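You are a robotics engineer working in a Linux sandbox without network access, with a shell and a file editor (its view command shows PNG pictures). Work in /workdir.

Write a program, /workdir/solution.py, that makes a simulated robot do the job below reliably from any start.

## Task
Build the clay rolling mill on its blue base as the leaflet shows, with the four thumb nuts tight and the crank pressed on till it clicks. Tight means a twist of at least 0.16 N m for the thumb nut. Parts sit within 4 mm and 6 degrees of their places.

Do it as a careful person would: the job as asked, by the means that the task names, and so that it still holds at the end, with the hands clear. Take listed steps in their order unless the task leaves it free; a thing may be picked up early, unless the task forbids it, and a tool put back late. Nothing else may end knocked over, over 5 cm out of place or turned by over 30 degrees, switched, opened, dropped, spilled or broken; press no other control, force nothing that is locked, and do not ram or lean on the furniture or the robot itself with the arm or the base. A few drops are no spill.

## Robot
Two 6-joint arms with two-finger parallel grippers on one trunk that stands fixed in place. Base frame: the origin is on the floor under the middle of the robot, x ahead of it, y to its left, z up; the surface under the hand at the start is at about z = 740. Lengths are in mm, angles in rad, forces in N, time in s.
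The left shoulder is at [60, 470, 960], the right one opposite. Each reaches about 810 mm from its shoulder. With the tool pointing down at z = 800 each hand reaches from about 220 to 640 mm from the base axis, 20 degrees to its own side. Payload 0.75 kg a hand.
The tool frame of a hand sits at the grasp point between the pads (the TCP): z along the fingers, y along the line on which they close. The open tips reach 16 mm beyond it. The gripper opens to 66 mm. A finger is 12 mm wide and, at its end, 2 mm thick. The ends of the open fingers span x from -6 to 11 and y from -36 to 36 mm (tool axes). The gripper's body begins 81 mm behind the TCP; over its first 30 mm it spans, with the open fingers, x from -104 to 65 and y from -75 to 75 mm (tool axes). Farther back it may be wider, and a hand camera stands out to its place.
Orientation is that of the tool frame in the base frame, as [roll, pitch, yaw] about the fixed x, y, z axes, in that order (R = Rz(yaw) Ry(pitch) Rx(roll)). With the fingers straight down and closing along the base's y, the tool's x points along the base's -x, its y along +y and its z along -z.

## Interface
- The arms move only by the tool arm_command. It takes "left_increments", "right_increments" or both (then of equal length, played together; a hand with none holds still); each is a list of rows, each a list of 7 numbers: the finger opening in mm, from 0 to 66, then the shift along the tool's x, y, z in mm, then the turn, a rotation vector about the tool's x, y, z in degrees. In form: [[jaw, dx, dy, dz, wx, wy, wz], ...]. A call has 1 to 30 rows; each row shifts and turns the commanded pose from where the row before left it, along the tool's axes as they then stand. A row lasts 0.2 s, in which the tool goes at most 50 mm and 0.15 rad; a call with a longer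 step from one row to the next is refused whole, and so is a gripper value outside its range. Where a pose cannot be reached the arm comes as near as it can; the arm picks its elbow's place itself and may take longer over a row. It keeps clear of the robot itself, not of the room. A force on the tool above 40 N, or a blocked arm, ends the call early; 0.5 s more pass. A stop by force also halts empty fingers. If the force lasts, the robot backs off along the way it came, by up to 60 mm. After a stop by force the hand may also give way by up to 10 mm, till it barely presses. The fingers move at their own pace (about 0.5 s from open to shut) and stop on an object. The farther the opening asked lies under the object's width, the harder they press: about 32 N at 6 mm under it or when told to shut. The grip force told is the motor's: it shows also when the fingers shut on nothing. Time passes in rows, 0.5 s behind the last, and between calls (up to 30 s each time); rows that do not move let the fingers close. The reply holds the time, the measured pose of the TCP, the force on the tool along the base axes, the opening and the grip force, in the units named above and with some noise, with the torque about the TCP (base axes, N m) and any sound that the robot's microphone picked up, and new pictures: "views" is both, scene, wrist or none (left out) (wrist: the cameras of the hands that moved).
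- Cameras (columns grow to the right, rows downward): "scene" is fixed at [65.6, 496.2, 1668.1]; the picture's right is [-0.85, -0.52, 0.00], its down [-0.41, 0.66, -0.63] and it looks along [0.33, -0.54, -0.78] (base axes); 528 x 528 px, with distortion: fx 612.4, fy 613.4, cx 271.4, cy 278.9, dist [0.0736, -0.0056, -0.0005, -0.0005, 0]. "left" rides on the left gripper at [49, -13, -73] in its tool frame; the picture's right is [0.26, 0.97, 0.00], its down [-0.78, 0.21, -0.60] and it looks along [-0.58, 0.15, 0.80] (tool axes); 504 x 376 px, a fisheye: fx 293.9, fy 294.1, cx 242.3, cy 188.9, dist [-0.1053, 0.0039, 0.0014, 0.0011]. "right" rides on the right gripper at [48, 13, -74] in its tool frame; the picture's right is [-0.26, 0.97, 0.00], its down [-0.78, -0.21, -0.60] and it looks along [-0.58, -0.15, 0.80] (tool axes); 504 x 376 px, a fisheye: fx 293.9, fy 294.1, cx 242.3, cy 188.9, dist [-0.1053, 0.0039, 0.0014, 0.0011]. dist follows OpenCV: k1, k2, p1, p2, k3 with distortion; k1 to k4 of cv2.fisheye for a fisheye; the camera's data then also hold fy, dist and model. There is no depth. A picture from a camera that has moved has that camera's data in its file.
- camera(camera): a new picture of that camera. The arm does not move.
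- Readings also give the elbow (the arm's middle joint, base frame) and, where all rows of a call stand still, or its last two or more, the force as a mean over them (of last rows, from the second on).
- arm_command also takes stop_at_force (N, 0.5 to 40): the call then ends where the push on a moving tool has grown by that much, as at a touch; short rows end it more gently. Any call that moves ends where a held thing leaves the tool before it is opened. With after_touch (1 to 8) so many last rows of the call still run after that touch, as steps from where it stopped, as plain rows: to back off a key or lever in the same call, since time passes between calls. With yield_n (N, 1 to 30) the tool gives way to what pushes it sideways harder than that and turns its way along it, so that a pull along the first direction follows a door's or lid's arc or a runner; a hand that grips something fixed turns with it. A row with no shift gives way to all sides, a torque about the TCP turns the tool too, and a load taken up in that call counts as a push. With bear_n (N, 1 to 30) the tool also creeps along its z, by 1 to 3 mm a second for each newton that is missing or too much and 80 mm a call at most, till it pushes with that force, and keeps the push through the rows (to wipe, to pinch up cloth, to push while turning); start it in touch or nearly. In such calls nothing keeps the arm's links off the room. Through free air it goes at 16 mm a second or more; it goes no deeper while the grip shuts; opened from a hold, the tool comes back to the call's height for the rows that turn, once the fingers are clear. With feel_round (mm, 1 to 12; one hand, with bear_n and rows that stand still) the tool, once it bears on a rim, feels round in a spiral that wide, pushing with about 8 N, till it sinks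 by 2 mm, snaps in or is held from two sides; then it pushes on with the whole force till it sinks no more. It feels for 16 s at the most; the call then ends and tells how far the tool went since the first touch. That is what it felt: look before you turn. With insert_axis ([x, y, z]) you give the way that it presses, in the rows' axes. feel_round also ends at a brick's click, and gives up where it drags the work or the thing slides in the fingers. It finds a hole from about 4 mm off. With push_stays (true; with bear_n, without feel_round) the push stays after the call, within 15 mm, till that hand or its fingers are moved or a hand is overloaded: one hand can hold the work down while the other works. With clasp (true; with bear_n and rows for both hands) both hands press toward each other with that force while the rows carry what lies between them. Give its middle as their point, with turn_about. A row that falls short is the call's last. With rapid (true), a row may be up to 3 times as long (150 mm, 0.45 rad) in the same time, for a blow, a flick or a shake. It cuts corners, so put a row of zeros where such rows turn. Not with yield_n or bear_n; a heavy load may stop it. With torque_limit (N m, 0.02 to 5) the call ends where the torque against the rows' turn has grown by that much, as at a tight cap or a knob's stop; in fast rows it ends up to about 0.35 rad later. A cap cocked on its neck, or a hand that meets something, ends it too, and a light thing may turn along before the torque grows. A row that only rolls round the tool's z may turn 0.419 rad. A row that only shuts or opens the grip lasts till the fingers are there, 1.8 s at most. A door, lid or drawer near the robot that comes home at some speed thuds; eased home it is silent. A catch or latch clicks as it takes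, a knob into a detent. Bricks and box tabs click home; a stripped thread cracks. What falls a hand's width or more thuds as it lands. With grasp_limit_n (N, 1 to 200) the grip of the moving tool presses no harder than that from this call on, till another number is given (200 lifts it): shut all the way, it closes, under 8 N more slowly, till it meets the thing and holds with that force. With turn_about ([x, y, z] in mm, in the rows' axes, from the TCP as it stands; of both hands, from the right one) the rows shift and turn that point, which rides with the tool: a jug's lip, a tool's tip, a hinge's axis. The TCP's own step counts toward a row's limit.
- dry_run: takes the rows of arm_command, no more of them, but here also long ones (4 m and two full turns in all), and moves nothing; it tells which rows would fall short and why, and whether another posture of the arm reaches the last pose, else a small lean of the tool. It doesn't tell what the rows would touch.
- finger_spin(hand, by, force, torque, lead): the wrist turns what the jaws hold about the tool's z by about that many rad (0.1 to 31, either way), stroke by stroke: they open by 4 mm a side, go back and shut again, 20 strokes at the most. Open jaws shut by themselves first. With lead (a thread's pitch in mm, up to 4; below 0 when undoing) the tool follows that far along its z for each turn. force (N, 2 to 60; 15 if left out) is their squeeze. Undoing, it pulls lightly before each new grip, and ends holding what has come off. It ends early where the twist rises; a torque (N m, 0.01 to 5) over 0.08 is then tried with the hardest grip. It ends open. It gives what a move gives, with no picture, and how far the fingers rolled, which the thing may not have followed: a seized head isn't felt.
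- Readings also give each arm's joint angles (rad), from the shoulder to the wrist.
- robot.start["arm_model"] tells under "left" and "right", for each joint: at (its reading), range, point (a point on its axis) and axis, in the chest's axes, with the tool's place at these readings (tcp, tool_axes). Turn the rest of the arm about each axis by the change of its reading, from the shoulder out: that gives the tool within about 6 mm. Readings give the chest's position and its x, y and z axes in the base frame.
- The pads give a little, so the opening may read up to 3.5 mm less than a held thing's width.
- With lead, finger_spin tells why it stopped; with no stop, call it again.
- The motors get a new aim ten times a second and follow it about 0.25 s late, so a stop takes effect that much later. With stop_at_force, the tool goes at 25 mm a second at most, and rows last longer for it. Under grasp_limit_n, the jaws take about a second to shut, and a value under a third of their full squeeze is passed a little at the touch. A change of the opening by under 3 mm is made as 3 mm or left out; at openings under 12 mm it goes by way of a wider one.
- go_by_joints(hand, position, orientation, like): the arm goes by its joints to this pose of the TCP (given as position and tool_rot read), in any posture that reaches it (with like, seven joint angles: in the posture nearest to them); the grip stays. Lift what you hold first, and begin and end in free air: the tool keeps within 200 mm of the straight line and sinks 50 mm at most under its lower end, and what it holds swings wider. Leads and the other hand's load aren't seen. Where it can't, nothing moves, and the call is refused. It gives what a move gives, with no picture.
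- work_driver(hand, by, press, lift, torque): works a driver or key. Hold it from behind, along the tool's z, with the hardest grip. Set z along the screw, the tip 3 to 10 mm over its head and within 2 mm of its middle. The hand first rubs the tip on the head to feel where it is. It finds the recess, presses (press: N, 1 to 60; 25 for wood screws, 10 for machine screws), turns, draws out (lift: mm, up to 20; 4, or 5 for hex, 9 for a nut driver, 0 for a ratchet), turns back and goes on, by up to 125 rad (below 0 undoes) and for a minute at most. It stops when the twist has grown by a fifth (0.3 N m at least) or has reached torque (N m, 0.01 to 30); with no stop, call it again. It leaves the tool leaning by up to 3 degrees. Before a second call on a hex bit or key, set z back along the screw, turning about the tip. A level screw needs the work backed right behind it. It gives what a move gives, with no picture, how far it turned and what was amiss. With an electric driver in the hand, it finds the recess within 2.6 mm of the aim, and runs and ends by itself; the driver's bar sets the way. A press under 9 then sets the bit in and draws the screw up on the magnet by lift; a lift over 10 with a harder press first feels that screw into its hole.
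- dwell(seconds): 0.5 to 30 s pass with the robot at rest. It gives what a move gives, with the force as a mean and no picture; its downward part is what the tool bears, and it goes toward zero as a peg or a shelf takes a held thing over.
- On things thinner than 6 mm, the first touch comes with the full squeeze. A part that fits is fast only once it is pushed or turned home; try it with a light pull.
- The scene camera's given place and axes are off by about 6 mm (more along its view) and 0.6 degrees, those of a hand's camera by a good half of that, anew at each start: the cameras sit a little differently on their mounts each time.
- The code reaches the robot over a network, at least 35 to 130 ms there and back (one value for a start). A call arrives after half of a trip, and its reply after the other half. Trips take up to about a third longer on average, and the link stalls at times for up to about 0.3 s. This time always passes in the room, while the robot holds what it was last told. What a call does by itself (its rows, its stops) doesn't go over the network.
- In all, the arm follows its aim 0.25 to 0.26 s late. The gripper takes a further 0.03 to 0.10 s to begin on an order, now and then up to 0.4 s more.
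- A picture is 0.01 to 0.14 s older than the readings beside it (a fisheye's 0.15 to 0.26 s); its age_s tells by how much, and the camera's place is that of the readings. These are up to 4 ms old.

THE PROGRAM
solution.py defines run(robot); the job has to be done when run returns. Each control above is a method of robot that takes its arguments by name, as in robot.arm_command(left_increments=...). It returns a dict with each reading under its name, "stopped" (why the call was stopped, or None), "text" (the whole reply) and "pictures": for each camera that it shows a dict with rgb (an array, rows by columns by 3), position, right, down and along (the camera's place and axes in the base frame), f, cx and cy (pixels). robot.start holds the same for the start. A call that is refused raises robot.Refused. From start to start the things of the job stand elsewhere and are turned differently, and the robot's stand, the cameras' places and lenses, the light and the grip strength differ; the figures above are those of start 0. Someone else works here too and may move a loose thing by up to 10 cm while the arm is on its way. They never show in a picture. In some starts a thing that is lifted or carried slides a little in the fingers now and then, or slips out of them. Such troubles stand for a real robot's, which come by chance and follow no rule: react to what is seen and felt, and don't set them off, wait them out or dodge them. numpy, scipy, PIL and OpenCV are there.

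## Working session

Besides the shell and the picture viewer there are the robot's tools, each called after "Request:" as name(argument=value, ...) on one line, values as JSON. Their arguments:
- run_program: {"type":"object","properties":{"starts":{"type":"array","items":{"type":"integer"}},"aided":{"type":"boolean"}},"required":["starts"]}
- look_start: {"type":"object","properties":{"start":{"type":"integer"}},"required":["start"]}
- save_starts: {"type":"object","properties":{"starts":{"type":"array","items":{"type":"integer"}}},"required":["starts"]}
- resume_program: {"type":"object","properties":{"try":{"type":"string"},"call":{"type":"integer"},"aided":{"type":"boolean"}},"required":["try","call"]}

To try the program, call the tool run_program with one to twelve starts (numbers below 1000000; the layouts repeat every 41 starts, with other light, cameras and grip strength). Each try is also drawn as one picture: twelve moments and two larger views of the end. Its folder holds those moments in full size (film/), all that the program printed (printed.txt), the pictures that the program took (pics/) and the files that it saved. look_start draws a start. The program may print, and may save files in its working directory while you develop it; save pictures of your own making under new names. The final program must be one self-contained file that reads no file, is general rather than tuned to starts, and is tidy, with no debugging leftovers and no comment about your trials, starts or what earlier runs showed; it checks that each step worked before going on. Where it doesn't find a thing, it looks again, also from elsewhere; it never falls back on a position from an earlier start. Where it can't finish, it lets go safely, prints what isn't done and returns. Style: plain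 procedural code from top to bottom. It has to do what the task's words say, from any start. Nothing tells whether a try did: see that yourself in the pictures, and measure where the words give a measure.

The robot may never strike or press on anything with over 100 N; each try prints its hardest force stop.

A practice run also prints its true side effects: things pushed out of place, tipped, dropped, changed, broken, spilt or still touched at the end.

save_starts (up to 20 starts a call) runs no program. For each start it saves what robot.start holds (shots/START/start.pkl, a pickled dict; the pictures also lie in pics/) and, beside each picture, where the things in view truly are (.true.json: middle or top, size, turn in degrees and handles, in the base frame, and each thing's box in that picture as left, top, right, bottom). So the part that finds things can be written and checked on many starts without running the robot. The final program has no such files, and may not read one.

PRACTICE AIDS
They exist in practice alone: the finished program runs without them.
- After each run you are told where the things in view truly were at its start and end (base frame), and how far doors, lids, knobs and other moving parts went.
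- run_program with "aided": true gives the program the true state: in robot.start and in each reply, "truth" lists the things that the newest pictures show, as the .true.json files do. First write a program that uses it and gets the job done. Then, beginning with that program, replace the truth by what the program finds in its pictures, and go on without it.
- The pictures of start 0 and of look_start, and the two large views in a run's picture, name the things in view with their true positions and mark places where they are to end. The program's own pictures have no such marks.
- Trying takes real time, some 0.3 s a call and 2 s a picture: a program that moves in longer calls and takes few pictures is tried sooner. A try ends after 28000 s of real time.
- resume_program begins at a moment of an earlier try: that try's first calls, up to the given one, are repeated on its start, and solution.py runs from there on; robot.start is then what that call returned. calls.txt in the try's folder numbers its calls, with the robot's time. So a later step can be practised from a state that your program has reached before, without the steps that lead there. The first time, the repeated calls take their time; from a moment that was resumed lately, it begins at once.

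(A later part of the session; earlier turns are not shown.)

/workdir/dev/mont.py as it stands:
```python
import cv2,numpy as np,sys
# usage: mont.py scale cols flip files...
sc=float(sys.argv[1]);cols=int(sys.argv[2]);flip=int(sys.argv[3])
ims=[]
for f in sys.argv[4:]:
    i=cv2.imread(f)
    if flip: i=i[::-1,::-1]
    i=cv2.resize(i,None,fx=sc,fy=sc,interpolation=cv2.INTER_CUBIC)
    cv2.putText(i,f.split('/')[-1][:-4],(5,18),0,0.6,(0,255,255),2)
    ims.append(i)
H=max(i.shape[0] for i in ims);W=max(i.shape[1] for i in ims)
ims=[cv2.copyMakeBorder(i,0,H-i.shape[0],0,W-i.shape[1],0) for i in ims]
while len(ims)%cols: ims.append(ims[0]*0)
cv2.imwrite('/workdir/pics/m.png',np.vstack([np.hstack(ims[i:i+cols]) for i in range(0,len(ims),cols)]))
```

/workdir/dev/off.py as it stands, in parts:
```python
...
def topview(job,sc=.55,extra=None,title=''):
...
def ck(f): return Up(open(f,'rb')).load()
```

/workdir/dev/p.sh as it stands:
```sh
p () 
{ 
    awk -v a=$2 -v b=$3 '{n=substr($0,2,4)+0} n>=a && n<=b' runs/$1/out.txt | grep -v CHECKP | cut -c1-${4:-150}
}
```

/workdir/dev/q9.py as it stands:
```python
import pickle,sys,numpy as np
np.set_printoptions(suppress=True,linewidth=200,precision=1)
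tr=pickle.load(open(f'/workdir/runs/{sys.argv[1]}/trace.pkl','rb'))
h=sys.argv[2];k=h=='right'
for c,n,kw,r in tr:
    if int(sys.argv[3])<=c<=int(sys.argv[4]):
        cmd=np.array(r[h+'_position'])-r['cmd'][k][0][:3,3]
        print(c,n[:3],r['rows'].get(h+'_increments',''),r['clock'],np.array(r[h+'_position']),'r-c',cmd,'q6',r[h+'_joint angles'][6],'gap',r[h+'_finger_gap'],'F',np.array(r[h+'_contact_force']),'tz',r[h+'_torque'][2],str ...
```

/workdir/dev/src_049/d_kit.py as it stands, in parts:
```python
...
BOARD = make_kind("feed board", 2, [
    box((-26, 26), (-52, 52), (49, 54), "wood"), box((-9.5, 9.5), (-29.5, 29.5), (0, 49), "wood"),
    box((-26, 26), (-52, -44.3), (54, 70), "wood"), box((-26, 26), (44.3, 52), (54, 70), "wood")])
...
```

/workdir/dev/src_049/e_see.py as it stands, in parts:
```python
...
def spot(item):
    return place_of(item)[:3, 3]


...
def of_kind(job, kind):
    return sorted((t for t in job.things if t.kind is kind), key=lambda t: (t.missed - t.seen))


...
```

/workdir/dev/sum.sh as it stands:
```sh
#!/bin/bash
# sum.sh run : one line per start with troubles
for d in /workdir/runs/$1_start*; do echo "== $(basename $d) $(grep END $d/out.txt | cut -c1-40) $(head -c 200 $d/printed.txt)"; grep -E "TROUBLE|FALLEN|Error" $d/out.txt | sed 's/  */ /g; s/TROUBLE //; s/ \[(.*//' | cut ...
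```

Request:
run_program(starts=[49,50,51,52,53,54,55,56,57,58,59,60], aided=true)

```text
start 49: the program ran to its end; ended at 1925 s after 1261 calls; force stops 1, the hardest at 40 N; side effects: none; picture: runs/053_start49/film.png
truly, at the start (base frame, mm): bearing block middle [355.0, 317.0, 755.0], turned -61.0 degrees; bearing block middle [316.0, -414.0, 755.0], turned 128.0 degrees; spacer block middle [401.0, 178.0, 758.0], turned -175.0 degrees; spacer block middle [464.0, -310.0, 758.0], turned -112.0 degrees; cap block middle [321.0, 189.0, 755.0], turned -21.0 degrees; cap block middle [345.0, -494.0, 755.0], turned 63.0 degrees; idle roller middle [466.0, 160.0, 762.0], turned -175.0 degrees; drive roller middle [537.0, 156.0, 762.0], turned -176.0 degrees; feed board middle [579.0, -230.0, 775.0], turned 125.0 degrees; feed board middle [506.0, -417.0, 775.0], turned -48.0 degrees; thumb nut middle [360.0, -33.0, 749.0], turned -107.0 degrees; thumb nut middle [294.0, -102.0, 749.0], turned -101.0 degrees; thumb nut middle [450.0, -179.0, 749.0], turned 99.0 degrees; thumb nut middle [354.0, -120.0, 749.0], turned -120.0 degrees; hand crank middle [338.0, -320.0, 751.0], turned -34.0 degrees; rolling mill base middle [470.0, -50.0, 803.0], turned -90.0 degrees
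truly, at the end (base frame, mm): bearing block middle [339.0, 47.0, 771.0], turned -91.0 degrees; bearing block middle [337.0, -86.0, 771.0], turned 89.0 degrees; spacer block middle [338.0, 47.0, 804.0], turned -91.0 degrees; spacer block middle [336.0, -85.0, 804.0], turned -91.0 degrees; cap block middle [338.0, 47.0, 838.0], turned 89.0 degrees; cap block middle [337.0, -85.0, 838.0], turned 89.0 degrees; idle roller middle [337.0, -20.0, 785.0], turned -1.0 degrees; drive roller middle [337.0, -28.0, 822.0], turned 179.0 degrees; feed board middle [382.0, -21.0, 782.0], turned -91.0 degrees; feed board middle [292.0, -19.0, 782.0], turned -91.0 degrees; thumb nut middle [365.0, 46.0, 862.0], turned 64.0 degrees; thumb nut middle [311.0, 46.0, 862.0], turned -49.0 degrees; thumb nut middle [363.0, -86.0, 862.0], turned -111.0 degrees; thumb nut middle [309.0, -86.0, 862.0], turned -147.0 degrees; hand crank middle [331.0, -127.0, 801.0], turned 179.0 degrees; painted chiminea middle [450.0, 480.0, 753.0], turned -90.0 degrees
truly, parts that move: brown mailer right inner wall turns from 90 (shut) to 0 (open) degrees: 0 at the start, 0 to 0 on the way, 0 at the end

start 50: the program ran to its end; ended at 1531 s after 1004 calls; force stops 0; side effects: none; picture: runs/053_start50/film.png
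truly, at the start (base frame, mm): bearing block middle [313.0, 122.0, 755.0], turned 103.0 degrees; bearing block middle [410.0, -222.0, 755.0], turned -103.0 degrees; spacer block middle [456.0, 345.0, 758.0], turned 108.0 degrees; spacer block middle [410.0, -338.0, 758.0], turned 177.0 degrees; cap block middle [403.0, 168.0, 755.0], turned 35.0 degrees; cap block middle [340.0, 20.0, 755.0], turned 176.0 degrees; idle roller middle [509.0, 200.0, 762.0], turned 161.0 degrees; drive roller middle [571.0, 167.0, 762.0], turned 160.0 degrees; feed board middle [544.0, -204.0, 775.0], turned -26.0 degrees; feed board middle [509.0, -351.0, 775.0], turned -7.0 degrees; thumb nut middle [584.0, 8.0, 749.0], turned 93.0 degrees; thumb nut middle [337.0, -79.0, 749.0], turned 62.0 degrees; thumb nut middle [419.0, 99.0, 749.0], turned -158.0 degrees; thumb nut middle [311.0, -183.0, 749.0], turned -92.0 degrees; hand crank middle [323.0, -386.0, 751.0], turned 14.0 degrees; rolling mill base middle [470.0, -50.0, 803.0], turned -90.0 degrees
truly, at the end (base frame, mm): bearing block middle [339.0, 45.0, 771.0], turned -91.0 degrees; bearing block middle [335.0, -89.0, 771.0], turned -91.0 degrees; spacer block middle [339.0, 45.0, 804.0], turned 89.0 degrees; spacer block middle [335.0, -88.0, 804.0], turned 88.0 degrees; cap block middle [338.0, 45.0, 838.0], turned 89.0 degrees; cap block middle [335.0, -89.0, 838.0], turned 88.0 degrees; idle roller middle [337.0, -24.0, 785.0], turned -1.0 degrees; drive roller middle [336.0, -30.0, 822.0], turned 178.0 degrees; feed board middle [382.0, -23.0, 782.0], turned 89.0 degrees; feed board middle [292.0, -20.0, 782.0], turned 89.0 degrees; thumb nut middle [366.0, 43.0, 862.0], turned 0.0 degrees; thumb nut middle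 [309.0, -87.0, 862.0], turned 43.0 degrees; thumb nut middle [312.0, 45.0, 862.0], turned 178.0 degrees; thumb nut middle [363.0, -89.0, 862.0], turned -105.0 degrees; hand crank middle [332.0, -129.0, 800.0], turned 178.0 degrees; painted chiminea middle [450.0, 481.0, 753.0], turned -90.0 degrees
truly, parts that move: brown mailer right inner wall turns from 90 (shut) to 0 (open) degrees: 0 at the start, 0 to 0 on the way, 0 at the end

start 51: the program ran to its end; ended at 1498 s after 1009 calls; force stops 0; side effects: none; picture: runs/053_start51/film.png
truly, at the start (base frame, mm): bearing block middle [316.0, 196.0, 755.0], turned -90.0 degrees; bearing block middle [310.0, -336.0, 755.0], turned 156.0 degrees; spacer block middle [361.0, 271.0, 758.0], turned -95.0 degrees; spacer block middle [623.0, -304.0, 758.0], turned 134.0 degrees; cap block middle [419.0, 406.0, 755.0], turned -108.0 degrees; cap block middle [464.0, -108.0, 755.0], turned 137.0 degrees; idle roller middle [473.0, 252.0, 762.0], turned -146.0 degrees; drive roller middle [537.0, 282.0, 762.0], turned -147.0 degrees; feed board middle [581.0, -135.0, 775.0], turned -89.0 degrees; feed board middle [467.0, -213.0, 775.0], turned 174.0 degrees; thumb nut middle [348.0, -14.0, 749.0], turned 180.0 degrees; thumb nut middle [387.0, 195.0, 749.0], turned -7.0 degrees; thumb nut middle [330.0, -66.0, 749.0], turned 56.0 degrees; thumb nut middle [588.0, 159.0, 749.0], turned 5.0 degrees; hand crank middle [529.0, -313.0, 751.0], turned -29.0 degrees; roller rest middle [502.0, 271.0, 746.0], turned -56.0 degrees
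truly, at the end (base frame, mm): bearing block middle [339.0, 88.0, 771.0], turned -90.0 degrees; bearing block middle [339.0, -45.0, 771.0], turned 90.0 degrees; spacer block middle [338.0, 88.0, 804.0], turned -90.0 degrees; spacer block middle [338.0, -45.0, 804.0], turned 90.0 degrees; cap block middle [338.0, 88.0, 838.0], turned -90.0 degrees; cap block middle [339.0, -45.0, 838.0], turned 90.0 degrees; idle roller middle [338.0, 21.0, 785.0], turned 0.0 degrees; drive roller middle [338.0, 14.0, 822.0], turned -180.0 degrees; feed board middle [383.0, 22.0, 782.0], turned -90.0 degrees; feed board middle [293.0, 21.0, 782.0], turned -90.0 degrees; thumb nut middle [365.0, -44.0, 862.0], turned -143.0 degrees; thumb nut middle [365.0, 88.0, 862.0], turned -36.0 degrees; thumb nut middle [311.0, -45.0, 862.0], turned 62.0 degrees; thumb nut middle [311.0, 87.0, 862.0], turned -47.0 degrees; hand crank middle [335.0, -86.0, 800.0], turned -180.0 degrees; square window wall middle [345.0, -552.0, 778.0], turned 0.0 degrees

start 52: the program ran to its end; ended at 1563 s after 1019 calls; force stops 0; side effects: none; picture: runs/053_start52/film.png
truly, at the start (base frame, mm): bearing block middle [392.0, 216.0, 755.0], turned -91.0 degrees; bearing block middle [329.0, -172.0, 755.0], turned -105.0 degrees; spacer block middle [586.0, 106.0, 758.0], turned -3.0 degrees; spacer block middle [447.0, -226.0, 758.0], turned 138.0 degrees; cap block middle [354.0, 306.0, 755.0], turned 51.0 degrees; cap block middle [427.0, -151.0, 755.0], turned -80.0 degrees; idle roller middle [494.0, 310.0, 762.0], turned 166.0 degrees; drive roller middle [559.0, 283.0, 762.0], turned 165.0 degrees; feed board middle [546.0, -130.0, 775.0], turned -155.0 degrees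; feed board middle [583.0, -283.0, 775.0], turned -169.0 degrees; thumb nut middle [352.0, -12.0, 749.0], turned 50.0 degrees; thumb nut middle [352.0, 149.0, 749.0], turned -81.0 degrees; thumb nut middle [303.0, 102.0, 749.0], turned -166.0 degrees; thumb nut middle [329.0, -273.0, 749.0], turned 59.0 degrees; hand crank middle [450.0, -346.0, 751.0], turned -23.0 degrees; rolling mill base middle [470.0, 50.0, 803.0], turned -90.0 degrees
truly, at the end (base frame, mm): bearing block middle [337.0, 24.0, 771.0], turned -91.0 degrees; bearing block middle [334.0, -109.0, 771.0], turned -92.0 degrees; spacer block middle [337.0, 24.0, 804.0], turned 88.0 degrees; spacer block middle [334.0, -109.0, 804.0], turned 88.0 degrees; cap block middle [338.0, 23.0, 838.0], turned 88.0 degrees; cap block middle [334.0, -109.0, 838.0], turned -92.0 degrees; idle roller middle [336.0, -43.0, 785.0], turned -2.0 degrees; drive roller middle [336.0, -51.0, 822.0], turned -2.0 degrees; feed board middle [381.0, -44.0, 782.0], turned -92.0 degrees; feed board middle [290.0, -41.0, 782.0], turned -92.0 degrees; thumb nut middle [307.0, -108.0, 862.0], turned 25.0 degrees; thumb nut middle [364.0, 23.0, 862.0], turned -102.0 degrees; thumb nut middle [310.0, 24.0, 862.0], turned -131.0 degrees; thumb nut middle [361.0, -109.0, 862.0], turned 40.0 degrees; hand crank middle [351.0, -151.0, 837.0], turned -2.0 degrees; square window wall middle [345.0, -552.0, 778.0], turned 0.0 degrees

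start 53: the program ran to its end; ended at 1581 s after 1083 calls; force stops 0; side effects: none; picture: runs/053_start53/film.png
truly, at the start (base frame, mm): bearing block middle [615.0, 297.0, 755.0], turned -9.0 degrees; bearing block middle [341.0, -204.0, 755.0], turned -58.0 degrees; spacer block middle [328.0, 114.0, 758.0], turned 90.0 degrees; spacer block middle [477.0, -305.0, 758.0], turned -21.0 degrees; cap block middle [312.0, 216.0, 755.0], turned 91.0 degrees; cap block middle [306.0, -103.0, 755.0], turned 151.0 degrees; idle roller middle [461.0, 265.0, 762.0], turned -179.0 degrees; drive roller middle [531.0, 255.0, 762.0], turned 179.0 degrees; feed board middle [572.0, -117.0, 775.0], turned 133.0 degrees; feed board middle [628.0, -265.0, 775.0], turned 125.0 degrees; thumb nut middle [331.0, 374.0, 749.0], turned 134.0 degrees; thumb nut middle [323.0, 166.0, 749.0], turned 55.0 degrees; thumb nut middle [381.0, -126.0, 749.0], turned -24.0 degrees; thumb nut middle [298.0, -288.0, 749.0], turned 101.0 degrees; hand crank middle [392.0, -335.0, 751.0], turned 23.0 degrees; rolling mill base middle [470.0, 50.0, 803.0], turned -90.0 degrees
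truly, at the end (base frame, mm): bearing block middle [338.0, 104.0, 771.0], turned 90.0 degrees; bearing block middle [338.0, -28.0, 771.0], turned -90.0 degrees; spacer block middle [338.0, 105.0, 804.0], turned 90.0 degrees; spacer block middle [338.0, -29.0, 804.0], turned -90.0 degrees; cap block middle [337.0, 105.0, 838.0], turned 90.0 degrees; cap block middle [338.0, -29.0, 838.0], turned 90.0 degrees; idle roller middle [338.0, 39.0, 785.0], turned 0.0 degrees; drive roller middle [337.0, 30.0, 822.0], turned 180.0 degrees; feed board middle [382.0, 38.0, 782.0], turned 90.0 degrees; feed board middle [292.0, 38.0, 782.0], turned -90.0 degrees; thumb nut middle [364.0, 104.0, 862.0], turned 92.0 degrees; thumb nut middle [310.0, 104.0, 862.0], turned -74.0 degrees; thumb nut middle [364.0, -28.0, 862.0], turned -78.0 degrees; thumb nut middle [310.0, -28.0, 862.0], turned 112.0 degrees; hand crank middle [333.0, -69.0, 800.0], turned 180.0 degrees; square window wall middle [345.0, -552.0, 778.0], turned 0.0 degrees

start 54: the program ran to its end; ended at 1683 s after 1139 calls; force stops 0; side effects: none; picture: runs/053_start54/film.png
truly, at the start (base frame, mm): bearing block middle [350.0, 108.0, 755.0], turned -4.0 degrees; bearing block middle [674.0, -251.0, 755.0], turned 123.0 degrees; spacer block middle [368.0, 217.0, 758.0], turned -147.0 degrees; spacer block middle [462.0, -114.0, 758.0], turned -85.0 degrees; cap block middle [322.0, 344.0, 755.0], turned -74.0 degrees; cap block middle [592.0, 43.0, 755.0], turned -138.0 degrees; idle roller middle [458.0, 284.0, 762.0], turned -174.0 degrees; drive roller middle [529.0, 280.0, 762.0], turned -175.0 degrees; feed board middle [331.0, -119.0, 775.0], turned 146.0 degrees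; feed board middle [461.0, -214.0, 775.0], turned -92.0 degrees; thumb nut middle [545.0, -109.0, 749.0], turned -92.0 degrees; thumb nut middle [317.0, 29.0, 749.0], turned -91.0 degrees; thumb nut middle [607.0, 236.0, 749.0], turned -47.0 degrees; thumb nut middle [321.0, -253.0, 749.0], turned 86.0 degrees; hand crank middle [426.0, -345.0, 751.0], turned -7.0 degrees; roller rest middle [493.0, 287.0, 746.0], turned -85.0 degrees
truly, at the end (base frame, mm): bearing block middle [335.0, 85.0, 771.0], turned 90.0 degrees; bearing block middle [336.0, -47.0, 771.0], turned 90.0 degrees; spacer block middle [334.0, 85.0, 804.0], turned -90.0 degrees; spacer block middle [336.0, -48.0, 804.0], turned -90.0 degrees; cap block middle [334.0, 86.0, 838.0], turned -90.0 degrees; cap block middle [336.0, -48.0, 838.0], turned -90.0 degrees; idle roller middle [335.0, 18.0, 785.0], turned -179.0 degrees; drive roller middle [335.0, 11.0, 822.0], turned -179.0 degrees; feed board middle [380.0, 20.0, 782.0], turned 90.0 degrees; feed board middle [290.0, 18.0, 782.0], turned -90.0 degrees; thumb nut middle [362.0, -47.0, 862.0], turned -86.0 degrees; thumb nut middle [307.0, 85.0, 862.0], turned -128.0 degrees; thumb nut middle [361.0, 85.0, 862.0], turned -61.0 degrees; thumb nut middle [308.0, -47.0, 862.0], turned 92.0 degrees; hand crank middle [330.0, -89.0, 801.0], turned -179.0 degrees; square window wall middle [345.0, -552.0, 778.0], turned 0.0 degrees

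start 55: the program ran to its end; ended at 1515 s after 1034 calls; force stops 0; side effects: none; picture: runs/053_start55/film.png
truly, at the start (base frame, mm): bearing block middle [307.0, 294.0, 755.0], turned 164.0 degrees; bearing block middle [306.0, -123.0, 755.0], turned 172.0 degrees; spacer block middle [335.0, 192.0, 758.0], turned -125.0 degrees; spacer block middle [361.0, -272.0, 758.0], turned -96.0 degrees; cap block middle [407.0, 298.0, 755.0], turned 175.0 degrees; cap block middle [590.0, -178.0, 755.0], turned -157.0 degrees; idle roller middle [513.0, 216.0, 762.0], turned 152.0 degrees; drive roller middle [570.0, 174.0, 762.0], turned 150.0 degrees; feed board middle [609.0, -407.0, 775.0], turned 171.0 degrees; feed board middle [486.0, -278.0, 775.0], turned -115.0 degrees; thumb nut middle [389.0, 93.0, 749.0], turned -143.0 degrees; thumb nut middle [350.0, -17.0, 749.0], turned 29.0 degrees; thumb nut middle [526.0, -175.0, 749.0], turned 49.0 degrees; thumb nut middle [342.0, -196.0, 749.0], turned 17.0 degrees; hand crank middle [477.0, -431.0, 751.0], turned 16.0 degrees; rolling mill base middle [470.0, -50.0, 803.0], turned -90.0 degrees
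truly, at the end (base frame, mm): bearing block middle [338.0, 46.0, 771.0], turned -92.0 degrees; bearing block middle [333.0, -87.0, 771.0], turned 88.0 degrees; spacer block middle [338.0, 45.0, 804.0], turned -92.0 degrees; spacer block middle [334.0, -87.0, 804.0], turned -92.0 degrees; cap block middle [338.0, 46.0, 838.0], turned -92.0 degrees; cap block middle [333.0, -87.0, 838.0], turned 88.0 degrees; idle roller middle [336.0, -20.0, 785.0], turned -2.0 degrees; drive roller middle [335.0, -30.0, 822.0], turned 178.0 degrees; feed board middle [291.0, -20.0, 782.0], turned -92.0 degrees; feed board middle [380.0, -22.0, 782.0], turned 88.0 degrees; thumb nut middle [310.0, 46.0, 862.0], turned 86.0 degrees; thumb nut middle [364.0, 45.0, 862.0], turned -22.0 degrees; thumb nut middle [361.0, -87.0, 862.0], turned 17.0 degrees; thumb nut middle [307.0, -86.0, 862.0], turned 7.0 degrees; hand crank middle [331.0, -129.0, 800.0], turned 178.0 degrees; painted chiminea middle [450.0, 480.0, 753.0], turned -90.0 degrees
truly, parts that move: brown mailer right inner wall turns from 90 (shut) to 0 (open) degrees: 0 at the start, 0 to 0 on the way, 0 at the end

start 56: the program ran to its end; ended at 1675 s after 1120 calls; force stops 0; side effects: none; picture: runs/053_start56/film.png
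truly, at the start (base frame, mm): bearing block middle [506.0, 388.0, 755.0], turned -143.0 degrees; bearing block middle [376.0, -176.0, 755.0], turned -92.0 degrees; spacer block middle [440.0, 238.0, 758.0], turned 106.0 degrees; spacer block middle [426.0, -305.0, 758.0], turned -92.0 degrees; cap block middle [676.0, 123.0, 755.0], turned 4.0 degrees; cap block middle [369.0, -42.0, 755.0], turned 118.0 degrees; idle roller middle [540.0, 239.0, 762.0], turned -172.0 degrees; drive roller middle [610.0, 238.0, 762.0], turned -173.0 degrees; feed board middle [653.0, -210.0, 775.0], turned -107.0 degrees; feed board middle [616.0, -372.0, 775.0], turned 65.0 degrees; thumb nut middle [374.0, 28.0, 749.0], turned 82.0 degrees; thumb nut middle [533.0, -283.0, 749.0], turned 163.0 degrees; thumb nut middle [482.0, -132.0, 749.0], turned -52.0 degrees; thumb nut middle [450.0, -196.0, 749.0], turned 55.0 degrees; hand crank middle [435.0, -407.0, 751.0], turned -9.0 degrees; rolling mill base middle [520.0, 0.0, 803.0], turned -90.0 degrees
truly, at the end (base frame, mm): bearing block middle [384.0, 50.0, 771.0], turned -89.0 degrees; bearing block middle [386.0, -83.0, 771.0], turned -89.0 degrees; spacer block middle [385.0, 49.0, 804.0], turned 91.0 degrees; spacer block middle [386.0, -83.0, 804.0], turned -89.0 degrees; cap block middle [386.0, 50.0, 838.0], turned 91.0 degrees; cap block middle [387.0, -83.0, 838.0], turned 91.0 degrees; idle roller middle [385.0, -17.0, 785.0], turned 0.0 degrees; drive roller middle [386.0, -26.0, 822.0], turned -180.0 degrees; feed board middle [431.0, -16.0, 782.0], turned -89.0 degrees; feed board middle [341.0, -17.0, 782.0], turned 91.0 degrees; thumb nut middle [358.0, 49.0, 862.0], turned 46.0 degrees; thumb nut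 middle [360.0, -83.0, 862.0], turned -170.0 degrees; thumb nut middle [412.0, 50.0, 862.0], turned 58.0 degrees; thumb nut middle [414.0, -82.0, 862.0], turned 43.0 degrees; hand crank middle [384.0, -125.0, 800.0], turned -180.0 degrees; square window wall middle [395.0, -602.0, 778.0], turned 0.0 degrees

start 57: the program ran to its end; ended at 1996 s after 1260 calls; force stops 0; side effects: none; picture: runs/053_start57/film.png
truly, at the start (base frame, mm): bearing block middle [313.0, 100.0, 755.0], turned -106.0 degrees; bearing block middle [373.0, -116.0, 755.0], turned -154.0 degrees; spacer block middle [310.0, 265.0, 758.0], turned 59.0 degrees; spacer block middle [449.0, -208.0, 758.0], turned 159.0 degrees; cap block middle [461.0, 405.0, 755.0], turned -93.0 degrees; cap block middle [337.0, -345.0, 755.0], turned 178.0 degrees; idle roller middle [432.0, 255.0, 762.0], turned -179.0 degrees; drive roller middle [502.0, 245.0, 762.0], turned 180.0 degrees; feed board middle [344.0, -213.0, 775.0], turned 172.0 degrees; feed board middle [684.0, -166.0, 775.0], turned -26.0 degrees; thumb nut middle [320.0, 397.0, 749.0], turned 90.0 degrees; thumb nut middle [304.0, -139.0, 749.0], turned 99.0 degrees; thumb nut middle [290.0, 28.0, 749.0], turned -67.0 degrees; thumb nut middle [563.0, -79.0, 749.0], turned -177.0 degrees; hand crank middle [513.0, -330.0, 751.0], turned 25.0 degrees; roller rest middle [466.0, 255.0, 746.0], turned -90.0 degrees
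truly, at the end (base frame, mm): bearing block middle [334.0, 94.0, 771.0], turned -90.0 degrees; bearing block middle [335.0, -40.0, 771.0], turned -90.0 degrees; spacer block middle [334.0, 94.0, 804.0], turned 90.0 degrees; spacer block middle [334.0, -40.0, 804.0], turned 90.0 degrees; cap block middle [334.0, 94.0, 838.0], turned -90.0 degrees; cap block middle [335.0, -40.0, 838.0], turned 90.0 degrees; idle roller middle [334.0, 27.0, 785.0], turned -180.0 degrees; drive roller middle [334.0, 19.0, 822.0], turned -180.0 degrees; feed board middle [380.0, 27.0, 782.0], turned 90.0 degrees; feed board middle [289.0, 27.0, 782.0], turned 90.0 degrees; thumb nut middle [361.0, 93.0, 862.0], turned 53.0 degrees; thumb nut middle [362.0, -39.0, 862.0], turned 97.0 degrees; thumb nut middle [307.0, 93.0, 862.0], turned -17.0 degrees; thumb nut middle [308.0, -39.0, 862.0], turned -147.0 degrees; hand crank middle [331.0, -80.0, 800.0], turned -180.0 degrees; square window wall middle [345.0, -552.0, 778.0], turned 0.0 degrees

start 58: the program ran to its end; ended at 1596 s after 1063 calls; force stops 5, the hardest at 40 N; side effects: none; picture: runs/053_start58/film.png
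truly, at the start (base frame, mm): bearing block middle [357.0, 224.0, 755.0], turned -84.0 degrees; bearing block middle [323.0, -216.0, 755.0], turned -135.0 degrees; spacer block middle [355.0, 339.0, 758.0], turned -26.0 degrees; spacer block middle [496.0, -304.0, 758.0], turned -20.0 degrees; cap block middle [554.0, 428.0, 755.0], turned 157.0 degrees; cap block middle [338.0, -129.0, 755.0], turned 102.0 degrees; idle roller middle [452.0, 272.0, 762.0], turned 176.0 degrees; drive roller middle [521.0, 256.0, 762.0], turned 175.0 degrees; feed board middle [452.0, -120.0, 775.0], turned -177.0 degrees; feed board middle [602.0, -188.0, 775.0], turned -115.0 degrees; thumb nut middle [591.0, 222.0, 749.0], turned -1.0 degrees; thumb nut middle [612.0, -1.0, 749.0], turned 98.0 degrees; thumb nut middle [559.0, -89.0, 749.0], turned 48.0 degrees; thumb nut middle [350.0, -15.0, 749.0], turned -101.0 degrees; hand crank middle [377.0, -329.0, 751.0], turned -28.0 degrees; rolling mill base middle [470.0, 50.0, 803.0], turned -90.0 degrees
truly, at the end (base frame, mm): bearing block middle [340.0, 90.0, 771.0], turned -89.0 degrees; bearing block middle [342.0, -43.0, 771.0], turned -89.0 degrees; spacer block middle [339.0, 90.0, 804.0], turned -89.0 degrees; spacer block middle [341.0, -44.0, 804.0], turned -90.0 degrees; cap block middle [339.0, 89.0, 838.0], turned 91.0 degrees; cap block middle [342.0, -44.0, 838.0], turned 90.0 degrees; idle roller middle [341.0, 21.0, 785.0], turned 1.0 degrees; drive roller middle [340.0, 15.0, 822.0], turned -179.0 degrees; feed board middle [385.0, 24.0, 782.0], turned -89.0 degrees; feed board middle [295.0, 22.0, 782.0], turned -89.0 degrees; thumb nut middle [366.0, 89.0, 862.0], turned -54.0 degrees; thumb nut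 middle [312.0, 89.0, 862.0], turned 101.0 degrees; thumb nut middle [368.0, -43.0, 862.0], turned 95.0 degrees; thumb nut middle [314.0, -43.0, 862.0], turned -106.0 degrees; hand crank middle [334.0, -85.0, 801.0], turned -179.0 degrees; square window wall middle [345.0, -552.0, 778.0], turned 0.0 degrees

start 59: the program ran to its end; ended at 1463 s after 1005 calls; force stops 0; side effects: none; picture: runs/053_start59/film.png
truly, at the start (base frame, mm): bearing block middle [328.0, 110.0, 755.0], turned 44.0 degrees; bearing block middle [352.0, -156.0, 755.0], turned -88.0 degrees; spacer block middle [362.0, 263.0, 758.0], turned -36.0 degrees; spacer block middle [393.0, -227.0, 758.0], turned -16.0 degrees; cap block middle [427.0, 409.0, 755.0], turned -111.0 degrees; cap block middle [589.0, -341.0, 755.0], turned -35.0 degrees; idle roller middle [514.0, 267.0, 762.0], turned -161.0 degrees; drive roller middle [584.0, 279.0, 762.0], turned -162.0 degrees; feed board middle [592.0, -126.0, 775.0], turned 28.0 degrees; feed board middle [529.0, -229.0, 775.0], turned 2.0 degrees; thumb nut middle [468.0, -76.0, 749.0], turned -31.0 degrees; thumb nut middle [473.0, -136.0, 749.0], turned 133.0 degrees; thumb nut middle [299.0, -61.0, 749.0], turned -39.0 degrees; thumb nut middle [629.0, 29.0, 749.0], turned 80.0 degrees; hand crank middle [432.0, -323.0, 751.0], turned 21.0 degrees; rolling mill base middle [470.0, 50.0, 803.0], turned -90.0 degrees
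truly, at the end (base frame, mm): bearing block middle [345.0, 96.0, 771.0], turned 90.0 degrees; bearing block middle [344.0, -37.0, 771.0], turned -90.0 degrees; spacer block middle [344.0, -37.0, 804.0], turned 90.0 degrees; spacer block middle [345.0, 96.0, 804.0], turned 90.0 degrees; cap block middle [345.0, 96.0, 838.0], turned -91.0 degrees; cap block middle [344.0, -37.0, 838.0], turned -90.0 degrees; idle roller middle [345.0, 30.0, 785.0], turned 180.0 degrees; drive roller middle [344.0, 21.0, 822.0], turned 180.0 degrees; feed board middle [389.0, 29.0, 782.0], turned 89.0 degrees; feed board middle [299.0, 30.0, 782.0], turned 90.0 degrees; thumb nut middle [370.0, -37.0, 862.0], turned -40.0 degrees; thumb nut middle [316.0, -36.0, 862.0], turned 124.0 degrees; thumb nut middle [371.0, 95.0, 862.0], turned -62.0 degrees; thumb nut middle [317.0, 96.0, 862.0], turned -8.0 degrees; hand crank middle [341.0, -78.0, 800.0], turned 180.0 degrees; square window wall middle [345.0, -552.0, 778.0], turned 0.0 degrees

start 60: the program ran to its end; ended at 1556 s after 1016 calls; force stops 0; side effects: none; picture: runs/053_start60/film.png
truly, at the start (base frame, mm): bearing block middle [605.0, 147.0, 755.0], turned 6.0 degrees; bearing block middle [327.0, -82.0, 755.0], turned 128.0 degrees; spacer block middle [374.0, 220.0, 758.0], turned 116.0 degrees; spacer block middle [318.0, -232.0, 758.0], turned 106.0 degrees; cap block middle [333.0, 315.0, 755.0], turned -46.0 degrees; cap block middle [429.0, -238.0, 755.0], turned 91.0 degrees; idle roller middle [467.0, 286.0, 762.0], turned -169.0 degrees; drive roller middle [537.0, 289.0, 762.0], turned -170.0 degrees; feed board middle [581.0, -127.0, 775.0], turned 65.0 degrees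; feed board middle [674.0, -267.0, 775.0], turned 106.0 degrees; thumb nut middle [511.0, 437.0, 749.0], turned -151.0 degrees; thumb nut middle [353.0, 70.0, 749.0], turned -124.0 degrees; thumb nut middle [311.0, 8.0, 749.0], turned -71.0 degrees; thumb nut middle [329.0, -329.0, 749.0], turned -164.0 degrees; hand crank middle [519.0, -354.0, 751.0], turned 6.0 degrees; rolling mill base middle [470.0, 50.0, 803.0], turned -90.0 degrees
truly, at the end (base frame, mm): bearing block middle [344.0, 90.0, 771.0], turned -89.0 degrees; bearing block middle [345.0, -42.0, 771.0], turned 91.0 degrees; spacer block middle [343.0, 91.0, 804.0], turned 91.0 degrees; spacer block middle [344.0, -42.0, 804.0], turned 91.0 degrees; cap block middle [343.0, 91.0, 838.0], turned -89.0 degrees; cap block middle [345.0, -42.0, 838.0], turned 91.0 degrees; idle roller middle [344.0, 23.0, 785.0], turned 1.0 degrees; drive roller middle [344.0, 17.0, 822.0], turned -179.0 degrees; feed board middle [388.0, 25.0, 782.0], turned 91.0 degrees; feed board middle [299.0, 24.0, 782.0], turned -89.0 degrees; thumb nut middle [370.0, 91.0, 862.0], turned 152.0 degrees; thumb nut middle [316.0, 90.0, 862.0], turned -162.0 degrees; thumb nut middle [371.0, -41.0, 862.0], turned -62.0 degrees; thumb nut middle [317.0, -42.0, 862.0], turned -154.0 degrees; hand crank middle [341.0, -83.0, 800.0], turned -179.0 degrees; square window wall middle [345.0, -552.0, 778.0], turned 0.0 degrees
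```

```bash
cd /workdir; dev/sum.sh 053 62 9 | grep -v '^$'; for s in 49 58; do grep '!!.*force on' runs/053_start$s/out.txt | cut -c1-70; done
```

```text
== 053_start49 [1261] END clock 1924 real 1258 
[ 186] FALLEN idle roller [668. 67. 762.] None;[ 378] the feed board slipped out of the fingers;[ 381] the feed board is not where it was;[ 392] FALLEN feed board [ 229. -133. 774.] None;[ 397] the feed board is not where it was;[ 409] FALLEN feed board [ 206. -257. 775.] None;[ 421] FALLEN feed board [261. 56. 755.] None;[ 459] FALLEN feed board [ 260. -109. 755.] None;[ 477] FALLEN feed board [ 467. -399. 755.] feed board#292@[ 4;
== 053_start50 [1004] END clock 1531 real 1009 
[ 466] the thumb nut is not where it was;[ 499] FALLEN thumb nut [467. 57. 749.] thumb nut#174@[467. 59;
== 053_start51 [1009] END clock 1498 real 1037 
[ 44] the thumb nut is not where it was;[ 53] FALLEN thumb nut [397. -78. 749.] thumb nut#167@[397. -7;
== 053_start52 [1019] END clock 1563 real 1013 
[ 310] the fingers missed the spacer;[ 321] FALLEN spacer [590. 110. 759.] spacer#166@[597. 109. 74;[ 860] FALLEN thumb nut [ 370. -250. 749.] thumb nut#188@[ 370;
== 053_start53 [1083] END clock 1581 real 1126 
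[ 749] the thumb nut slipped out of the fingers;[ 761] FALLEN thumb nut [ 304. -163. 749.] thumb nut#164@[ 297;
== 053_start54 [1139] END clock 1683 real 1281 
[ 805] the thumb nut does not sit in its place;[ 814] FALLEN thumb nut [363. -83. 749.] thumb nut#181@[363. -;
== 053_start55 [1034] END clock 1514 real 1068 
== 053_start56 [1120] END clock 1675 real 1098 
[ 277] the feed board does not go in;[ 297] the feed board does not sit in its place;[ 454] the drive roller slipped out of the fingers;[ 466] FALLEN drive roller [617. 230. 761.] drive roller#241@[;[ 543] the cap is not where it was;[ 555] FALLEN cap [ 573. -218. 755.] cap#268@[ 573. -218. 740.;
== 053_start57 [1260] END clock 1996 real 1306 
[ 291] FALLEN feed board [436. 273. 775.] None;[ 313] FALLEN feed board [ 258. -108. 755.] None;[ 330] FALLEN feed board [ 290. -445. 755.] feed board#243@[ 2;[ 333] the feed board is not where it was;[ 358] FALLEN feed board [261. 23. 755.] None;[ 387] FALLEN feed board [435. 273. 775.] None;[ 409] FALLEN feed board [ 258. -111. 755.] None;[ 432] FALLEN feed board [ 274. -444. 755.] None;[ 447] FALLEN feed board [ 538. -437. 755.] None;
== 053_start58 [1063] END clock 1596 real 1061 
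[ 606] the thumb nut does not come down on the table;[ 613] the right arm is held up;
== 053_start59 [1005] END clock 1463 real 1018 
[ 294] the spacer is not where it was;[ 364] FALLEN spacer [429. 279. 759.] spacer#123@[429. 280. 74;
== 053_start60 [1016] END clock 1556 real 1017 
[ 196] FALLEN bearing block [246. 71. 755.] None;
[ 913]           !! arm_command stopped: stopped in row 6 (right hand)
[ 608]   !! arm_command stopped: stopped in row 14 (right hand): the f
[ 610]   !! arm_command stopped: stopped in row 4 (right hand): the fo
[ 612]   !! arm_command stopped: stopped in row 4 (right hand): the fo
[ 615]   !! arm_command stopped: stopped in row 4 (right hand): the fo
[ 617]   !! arm_command stopped: stopped in row 4 (right hand): the fo
```

```bash
cd /workdir && . dev/p.sh; p 053_start58 585 632 135 | grep -v "^.......  *settle" | cut -c1-135 | head -34; python3 dev/q9.py 053_start58 right 603 618 | cut -c1-120
```

```text
[ 585]       look r gap39.3 thu61:0.6/0.9/s2.3
[ 595]       grip r 0 gap 24.5 force 32.5
[ 597]       look r gap24.5 thu61:0.6/0.9/s2.3 HELD  [13.6  0.3 16.4]
[ 597]       refit thumb nut [ 1.2  0.8 -1.5 -3.   5.7 -0.1] 0.93
[ 597]     set_down right [460.  40. 740.]
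[ 600]       look r gap24.5 bas51:0.6/0.9/s0.8 fee84:0.9/1.0/s2.7 spa90:0.9/0.9/s1.2 cap54:0.8/1.0/s1.7 bea55:0.7/1.0/s0.5 cap79:0.9/1.
[ 606]       feed [466.3  33.8 761.5] miss [  11.1   10.6 -146.1] [-3.3  5.2  8. ] F [-18.6 -13.3   2.1]
[ 606]       TROUBLE the thumb nut does not come down on the table
[ 606] set_down right [614.6  -1.3 739.8]
[ 608]   !! arm_command stopped: stopped in row 14 (right hand): the force on the tool passed its limit at 40 N (the readin | stops so 
[ 610]   !! arm_command stopped: stopped in row 4 (right hand): the force on the tool passed its limit at 40 N (the reading | stops so 
[ 612]   !! arm_command stopped: stopped in row 4 (right hand): the force on the tool passed its limit at 40 N (the reading | stops so 
[ 613]   TROUBLE the right arm is held up
[ 613] set_down right [614.6  -1.3 739.8]
[ 615]   !! arm_command stopped: stopped in row 4 (right hand): the force on the tool passed its limit at 40 N (the reading | stops so 
[ 617]   !! arm_command stopped: stopped in row 4 (right hand): the force on the tool passed its limit at 40 N (the reading | stops so 
[ 620]   look r gap24.4 thu61:1.0/0.9/s1.2 HELD  [14.3  0.5 18.7]
[ 623]   feed [606.5  -5.3 761.6] miss [ 0.1 -0.3  0.1] [-0.   0.2 -0. ] F [-12.  -11.9  11.7]
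[ 624]   grip r 35 gap 35.4 force 0.0
[ 626]   look r gap35.4 thu61:0.7/1.0/s0.4 thu62:0.5/0.9/s1.5
[ 626] fill_seat seat:thumb nut[-27.   66.2 113. ]
[ 626]   move_part move(thumb nut#61@[615.  -1. 740.] c20.6 to [460.  40. 740.])
[ 626]     take thumb nut#61@[615.  -1. 740.] way(right c5.1 lean46 at[-5.7  0.  22.4] jaw39)
[ 629]       look r gap39.4 thu61:1.0/1.0/s1.6
[ 631]       look r gap39.4 thu61:1.0/1.0/s0.6
603 arm 1 924.7 [467.   33.8 856.2] r-c [ -3.1  -5.3 -22.2] q6 -1.955 gap 24.5 F [12.9  9.3 -2.5] tz 0.31 
604 arm 18 929.1 [437.6  16.9 916.9] r-c [  0.7  -2.3 -36.9] q6 -1.876 gap 24.5 F [12.6  9.4 -6.3] tz -0.34 
605 arm 2 930.2 [450.6  19.6 913. ] r-c [-1.2 -0.4 -6.5] q6 -1.785 gap 24.5 F [2.6 1.1 3.9] tz 0.37 
606 arm 1 931.0 [454.6  22.8 908.4] r-c [ -2.9  -1.2 -11.3] q6 -1.74 gap 24.5 F [-18.6 -13.3   2.1] tz 0.37 
607 go_  931.9 [455.4  23.1 909. ] r-c [ -2.1  -0.9 -10.7] q6 -1.74 gap 24.5 F [ 8.2  6.4 -2.9] tz -0.21 
608 arm 26 936.8 [558.3 -30.1 789.1] r-c [-54.3 -28.2  -6.3] q6 -0.679 gap 24.4 F [-1.5 -0.5  0.7] tz 0.03 stopped in ro
609 go_  937.6 [558.3 -30.1 790.6] r-c [0.  0.  1.5] q6 -0.679 gap 24.4 F [-19.6 -14.6  -2.1] tz -0.03 
610 arm 15 940.0 [563.8 -32.6 798.6] r-c [-48.8 -30.7   3.2] q6 -0.602 gap 24.4 F [-17.  -12.9   2.4] tz -0.08 stopped i
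611 go_  940.9 [564.1 -32.8 800.3] r-c [ 0.3 -0.2  1.7] q6 -0.604 gap 24.4 F [-18.3 -15.   -2.6] tz -0.06 
612 arm 15 943.0 [572.6 -42.7 784.5] r-c [-40.  -40.8 -10.9] q6 -0.417 gap 24.4 F [-21.3 -17.6  -0.7] tz 0.01 stopped in
613 go_  943.9 [573.4 -42.8 786.2] r-c [ 0.8 -0.1  1.7] q6 -0.421 gap 24.4 F [-8.1 -7.5 -2.3] tz 0.03 
614 go_  944.7 [573.5 -42.7 786.4] r-c [ -5.1  -5.  -24.2] q6 -0.421 gap 24.4 F [-7.8 -7.7 -1.9] tz 0.0 
615 arm 14 947.2 [577.5 -47.2 790.1] r-c [-35.1 -45.3  -5.3] q6 -0.328 gap 24.4 F [-1.   0.6 -1.5] tz 0.05 stopped in ro
616 go_  948.1 [575.5 -48.5 785.6] r-c [-2.  -1.3 -4.5] q6 -0.328 gap 24.4 F [-15.3 -12.   -4.4] tz 0.03 
617 arm 13 950.5 [583.1 -51.8 793.4] r-c [-29.5 -49.9  -2. ] q6 -0.213 gap 24.4 F [-14.6 -10.9   0.5] tz 0.03 stopped in
618 go_  951.4 [582.  -53.4 789.3] r-c [-1.1 -1.6 -4.1] q6 -0.213 gap 24.4 F [-5.9 -6.6 -2.8] tz 0.01 
```

```bash
cd /workdir && . dev/p.sh; p 053_start49 370 398 150 | grep -v "^.......  *settle" | head -16; p 053_start57 255 300 150 | grep -v "^.......  *settle" | tail -12;  grep -E "FALLEN" runs/053_start57/out.txt | tail -4 | cut -c1-150; python3 - <<'EOF'
exec(open('/workdir/dev/off.py').read())
for r in ('053_start49','053_start57'):
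    job=ck(sorted(glob.glob(f'/workdir/runs/{r}/ck_*.pkl'),key=lambda f:int(f.split('_')[-1][:-4]))[0]);print(r,job.edge,job.leaflet,[(spot(t).round(),t.seen) for t in of_kind(job,BOARD)])
    cv2.imwrite(f'/workdir/pics/t_{r[-2:]}.png',topview(job))
EOF
python3 dev/mont.py 1 2 0 pics/t_49.png pics/t_57.png
```

```text
[ 373]     grip r 0 gap 51.1 force 33.5
[ 375]     look r gap51.1 fee100:0.9/1.0/s0.5 HELD  [-0.3 -0.  65.3]
[ 375]     fit_part right seat:feed board[-45.   0.   8.]
[ 377]       !! arm_command stopped: stopped in row 7 (right hand): the held thing left the tool; the commanded pose is now the | 
[ 378]       FORGET feed board#100@[ 499. -312.  794.]
[ 378]       TROUBLE the feed board slipped out of the fingers
[ 378] fill_seat seat:feed board[-45.   0.   8.]
[ 378]   take feed board#60@[ 229. -133.  739.] way(right c2.0 lean0 at[ 0.   0.  65.5] jaw66)
[ 381]     look r gap65.9 bas59:0.9/0.9/s1.6 thu65:0.9/1.0/s0.9
[ 381]     TROUBLE the feed board is not where it was
[ 381] fill_seat seat:feed board[-45.   0.   8.]
[ 381]   examine  [ 228.5 -132.5  773.9]
[ 384]     look r gap65.9 bas59:0.9/1.0/s1.2 thu65:1.0/0.9/s0.5 thu85:1.0/1.0/s0.7
[ 387]     look r gap65.9 bas59:0.9/0.9/s1.7 bea91:1.0/1.0/s2.4
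[ 392]     look l gap65.9 bas59:0.8/0.9/s2.7 idl67:1.0/1.0/s0.9 fee93:0.9/1.0/s1.1 bea91:1.0/1.0/s2.6
[ 392]     FALLEN feed board [ 229. -133.  774.] None [(0.0, 10, 0), (0.0, 9, 1), (0.0, 9, 1), (0.0, 9, 0)]
[ 270]   look l gap66.0 bas67:0.9/1.0/s0.5
[ 273]   look l gap66.0 bas67:0.9/1.0/s1.3
[ 276]   look l gap66.0 
[ 279]   look l gap66.0 
[ 282]   look l gap66.0 bas67:0.9/1.0/s1.4
[ 282]   examine  [436.2 273.1 775. ]
[ 285]     look l gap66.0 bas67:1.0/1.0/s0.8
[ 288]     look l gap66.0 spa71:1.0/0.9/s1.9
[ 291]     look l gap66.0 dri78:0.9/1.0/s0.5
[ 291]     FALLEN feed board [436. 273. 775.] None [(0.0, 9, 1), (0.0, 9, 1), (0.0, 9, 1), (0.0, 9, 0)]
[ 294]   look l gap66.0 bas67:0.9/0.9/s1.1
[ 297]   look l gap66.0 bas67:0.9/0.9/s1.6 idl70:0.8/1.0/s1.6 bea73:1.0/0.9/s0.5
[ 409]     FALLEN feed board [ 258. -111.  755.] None [(0.0, 9, 1), (0.0, 9, 1), (0.0, 9, 1), (0.0, 9, 0)]
[ 432]     FALLEN feed board [ 274. -444.  755.] None [(2.9, -9, 1), (2.6, -9, 0), (2.6, -10, 0), (2.5, -9, 1)]
[ 447]     FALLEN feed board [ 538. -437.  755.] None [(2.3, 9, 1), (2.2, 9, 1), (2.2, 9, 0), (2.2, -9, 1)]
[ 519]     FALLEN feed board [ 717. -173.  755.] feed board#436@[ 690. -161.  740.]up[ 0. -0.  1.]v0.0 [(11.4, 9, 0), (11.4, 9, 0), (11.4, 9, 0), (11.
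053_start49 255.0 (np.float64(675.0), np.float64(-50.31860646303439)) [(array([ 580., -231.,  740.]), 6), (array([ 506., -419.,  740.]), 5), (array([ 227., -131.,  739.]), 4), (array([ 222., -249.,  740.]), 3)]
053_start57 255.0 (np.float64(675.0), np.float64(54.9726814343919)) [(array([ 349., -210.,  740.]), 8), (array([220., 241., 740.]), 2)]
```

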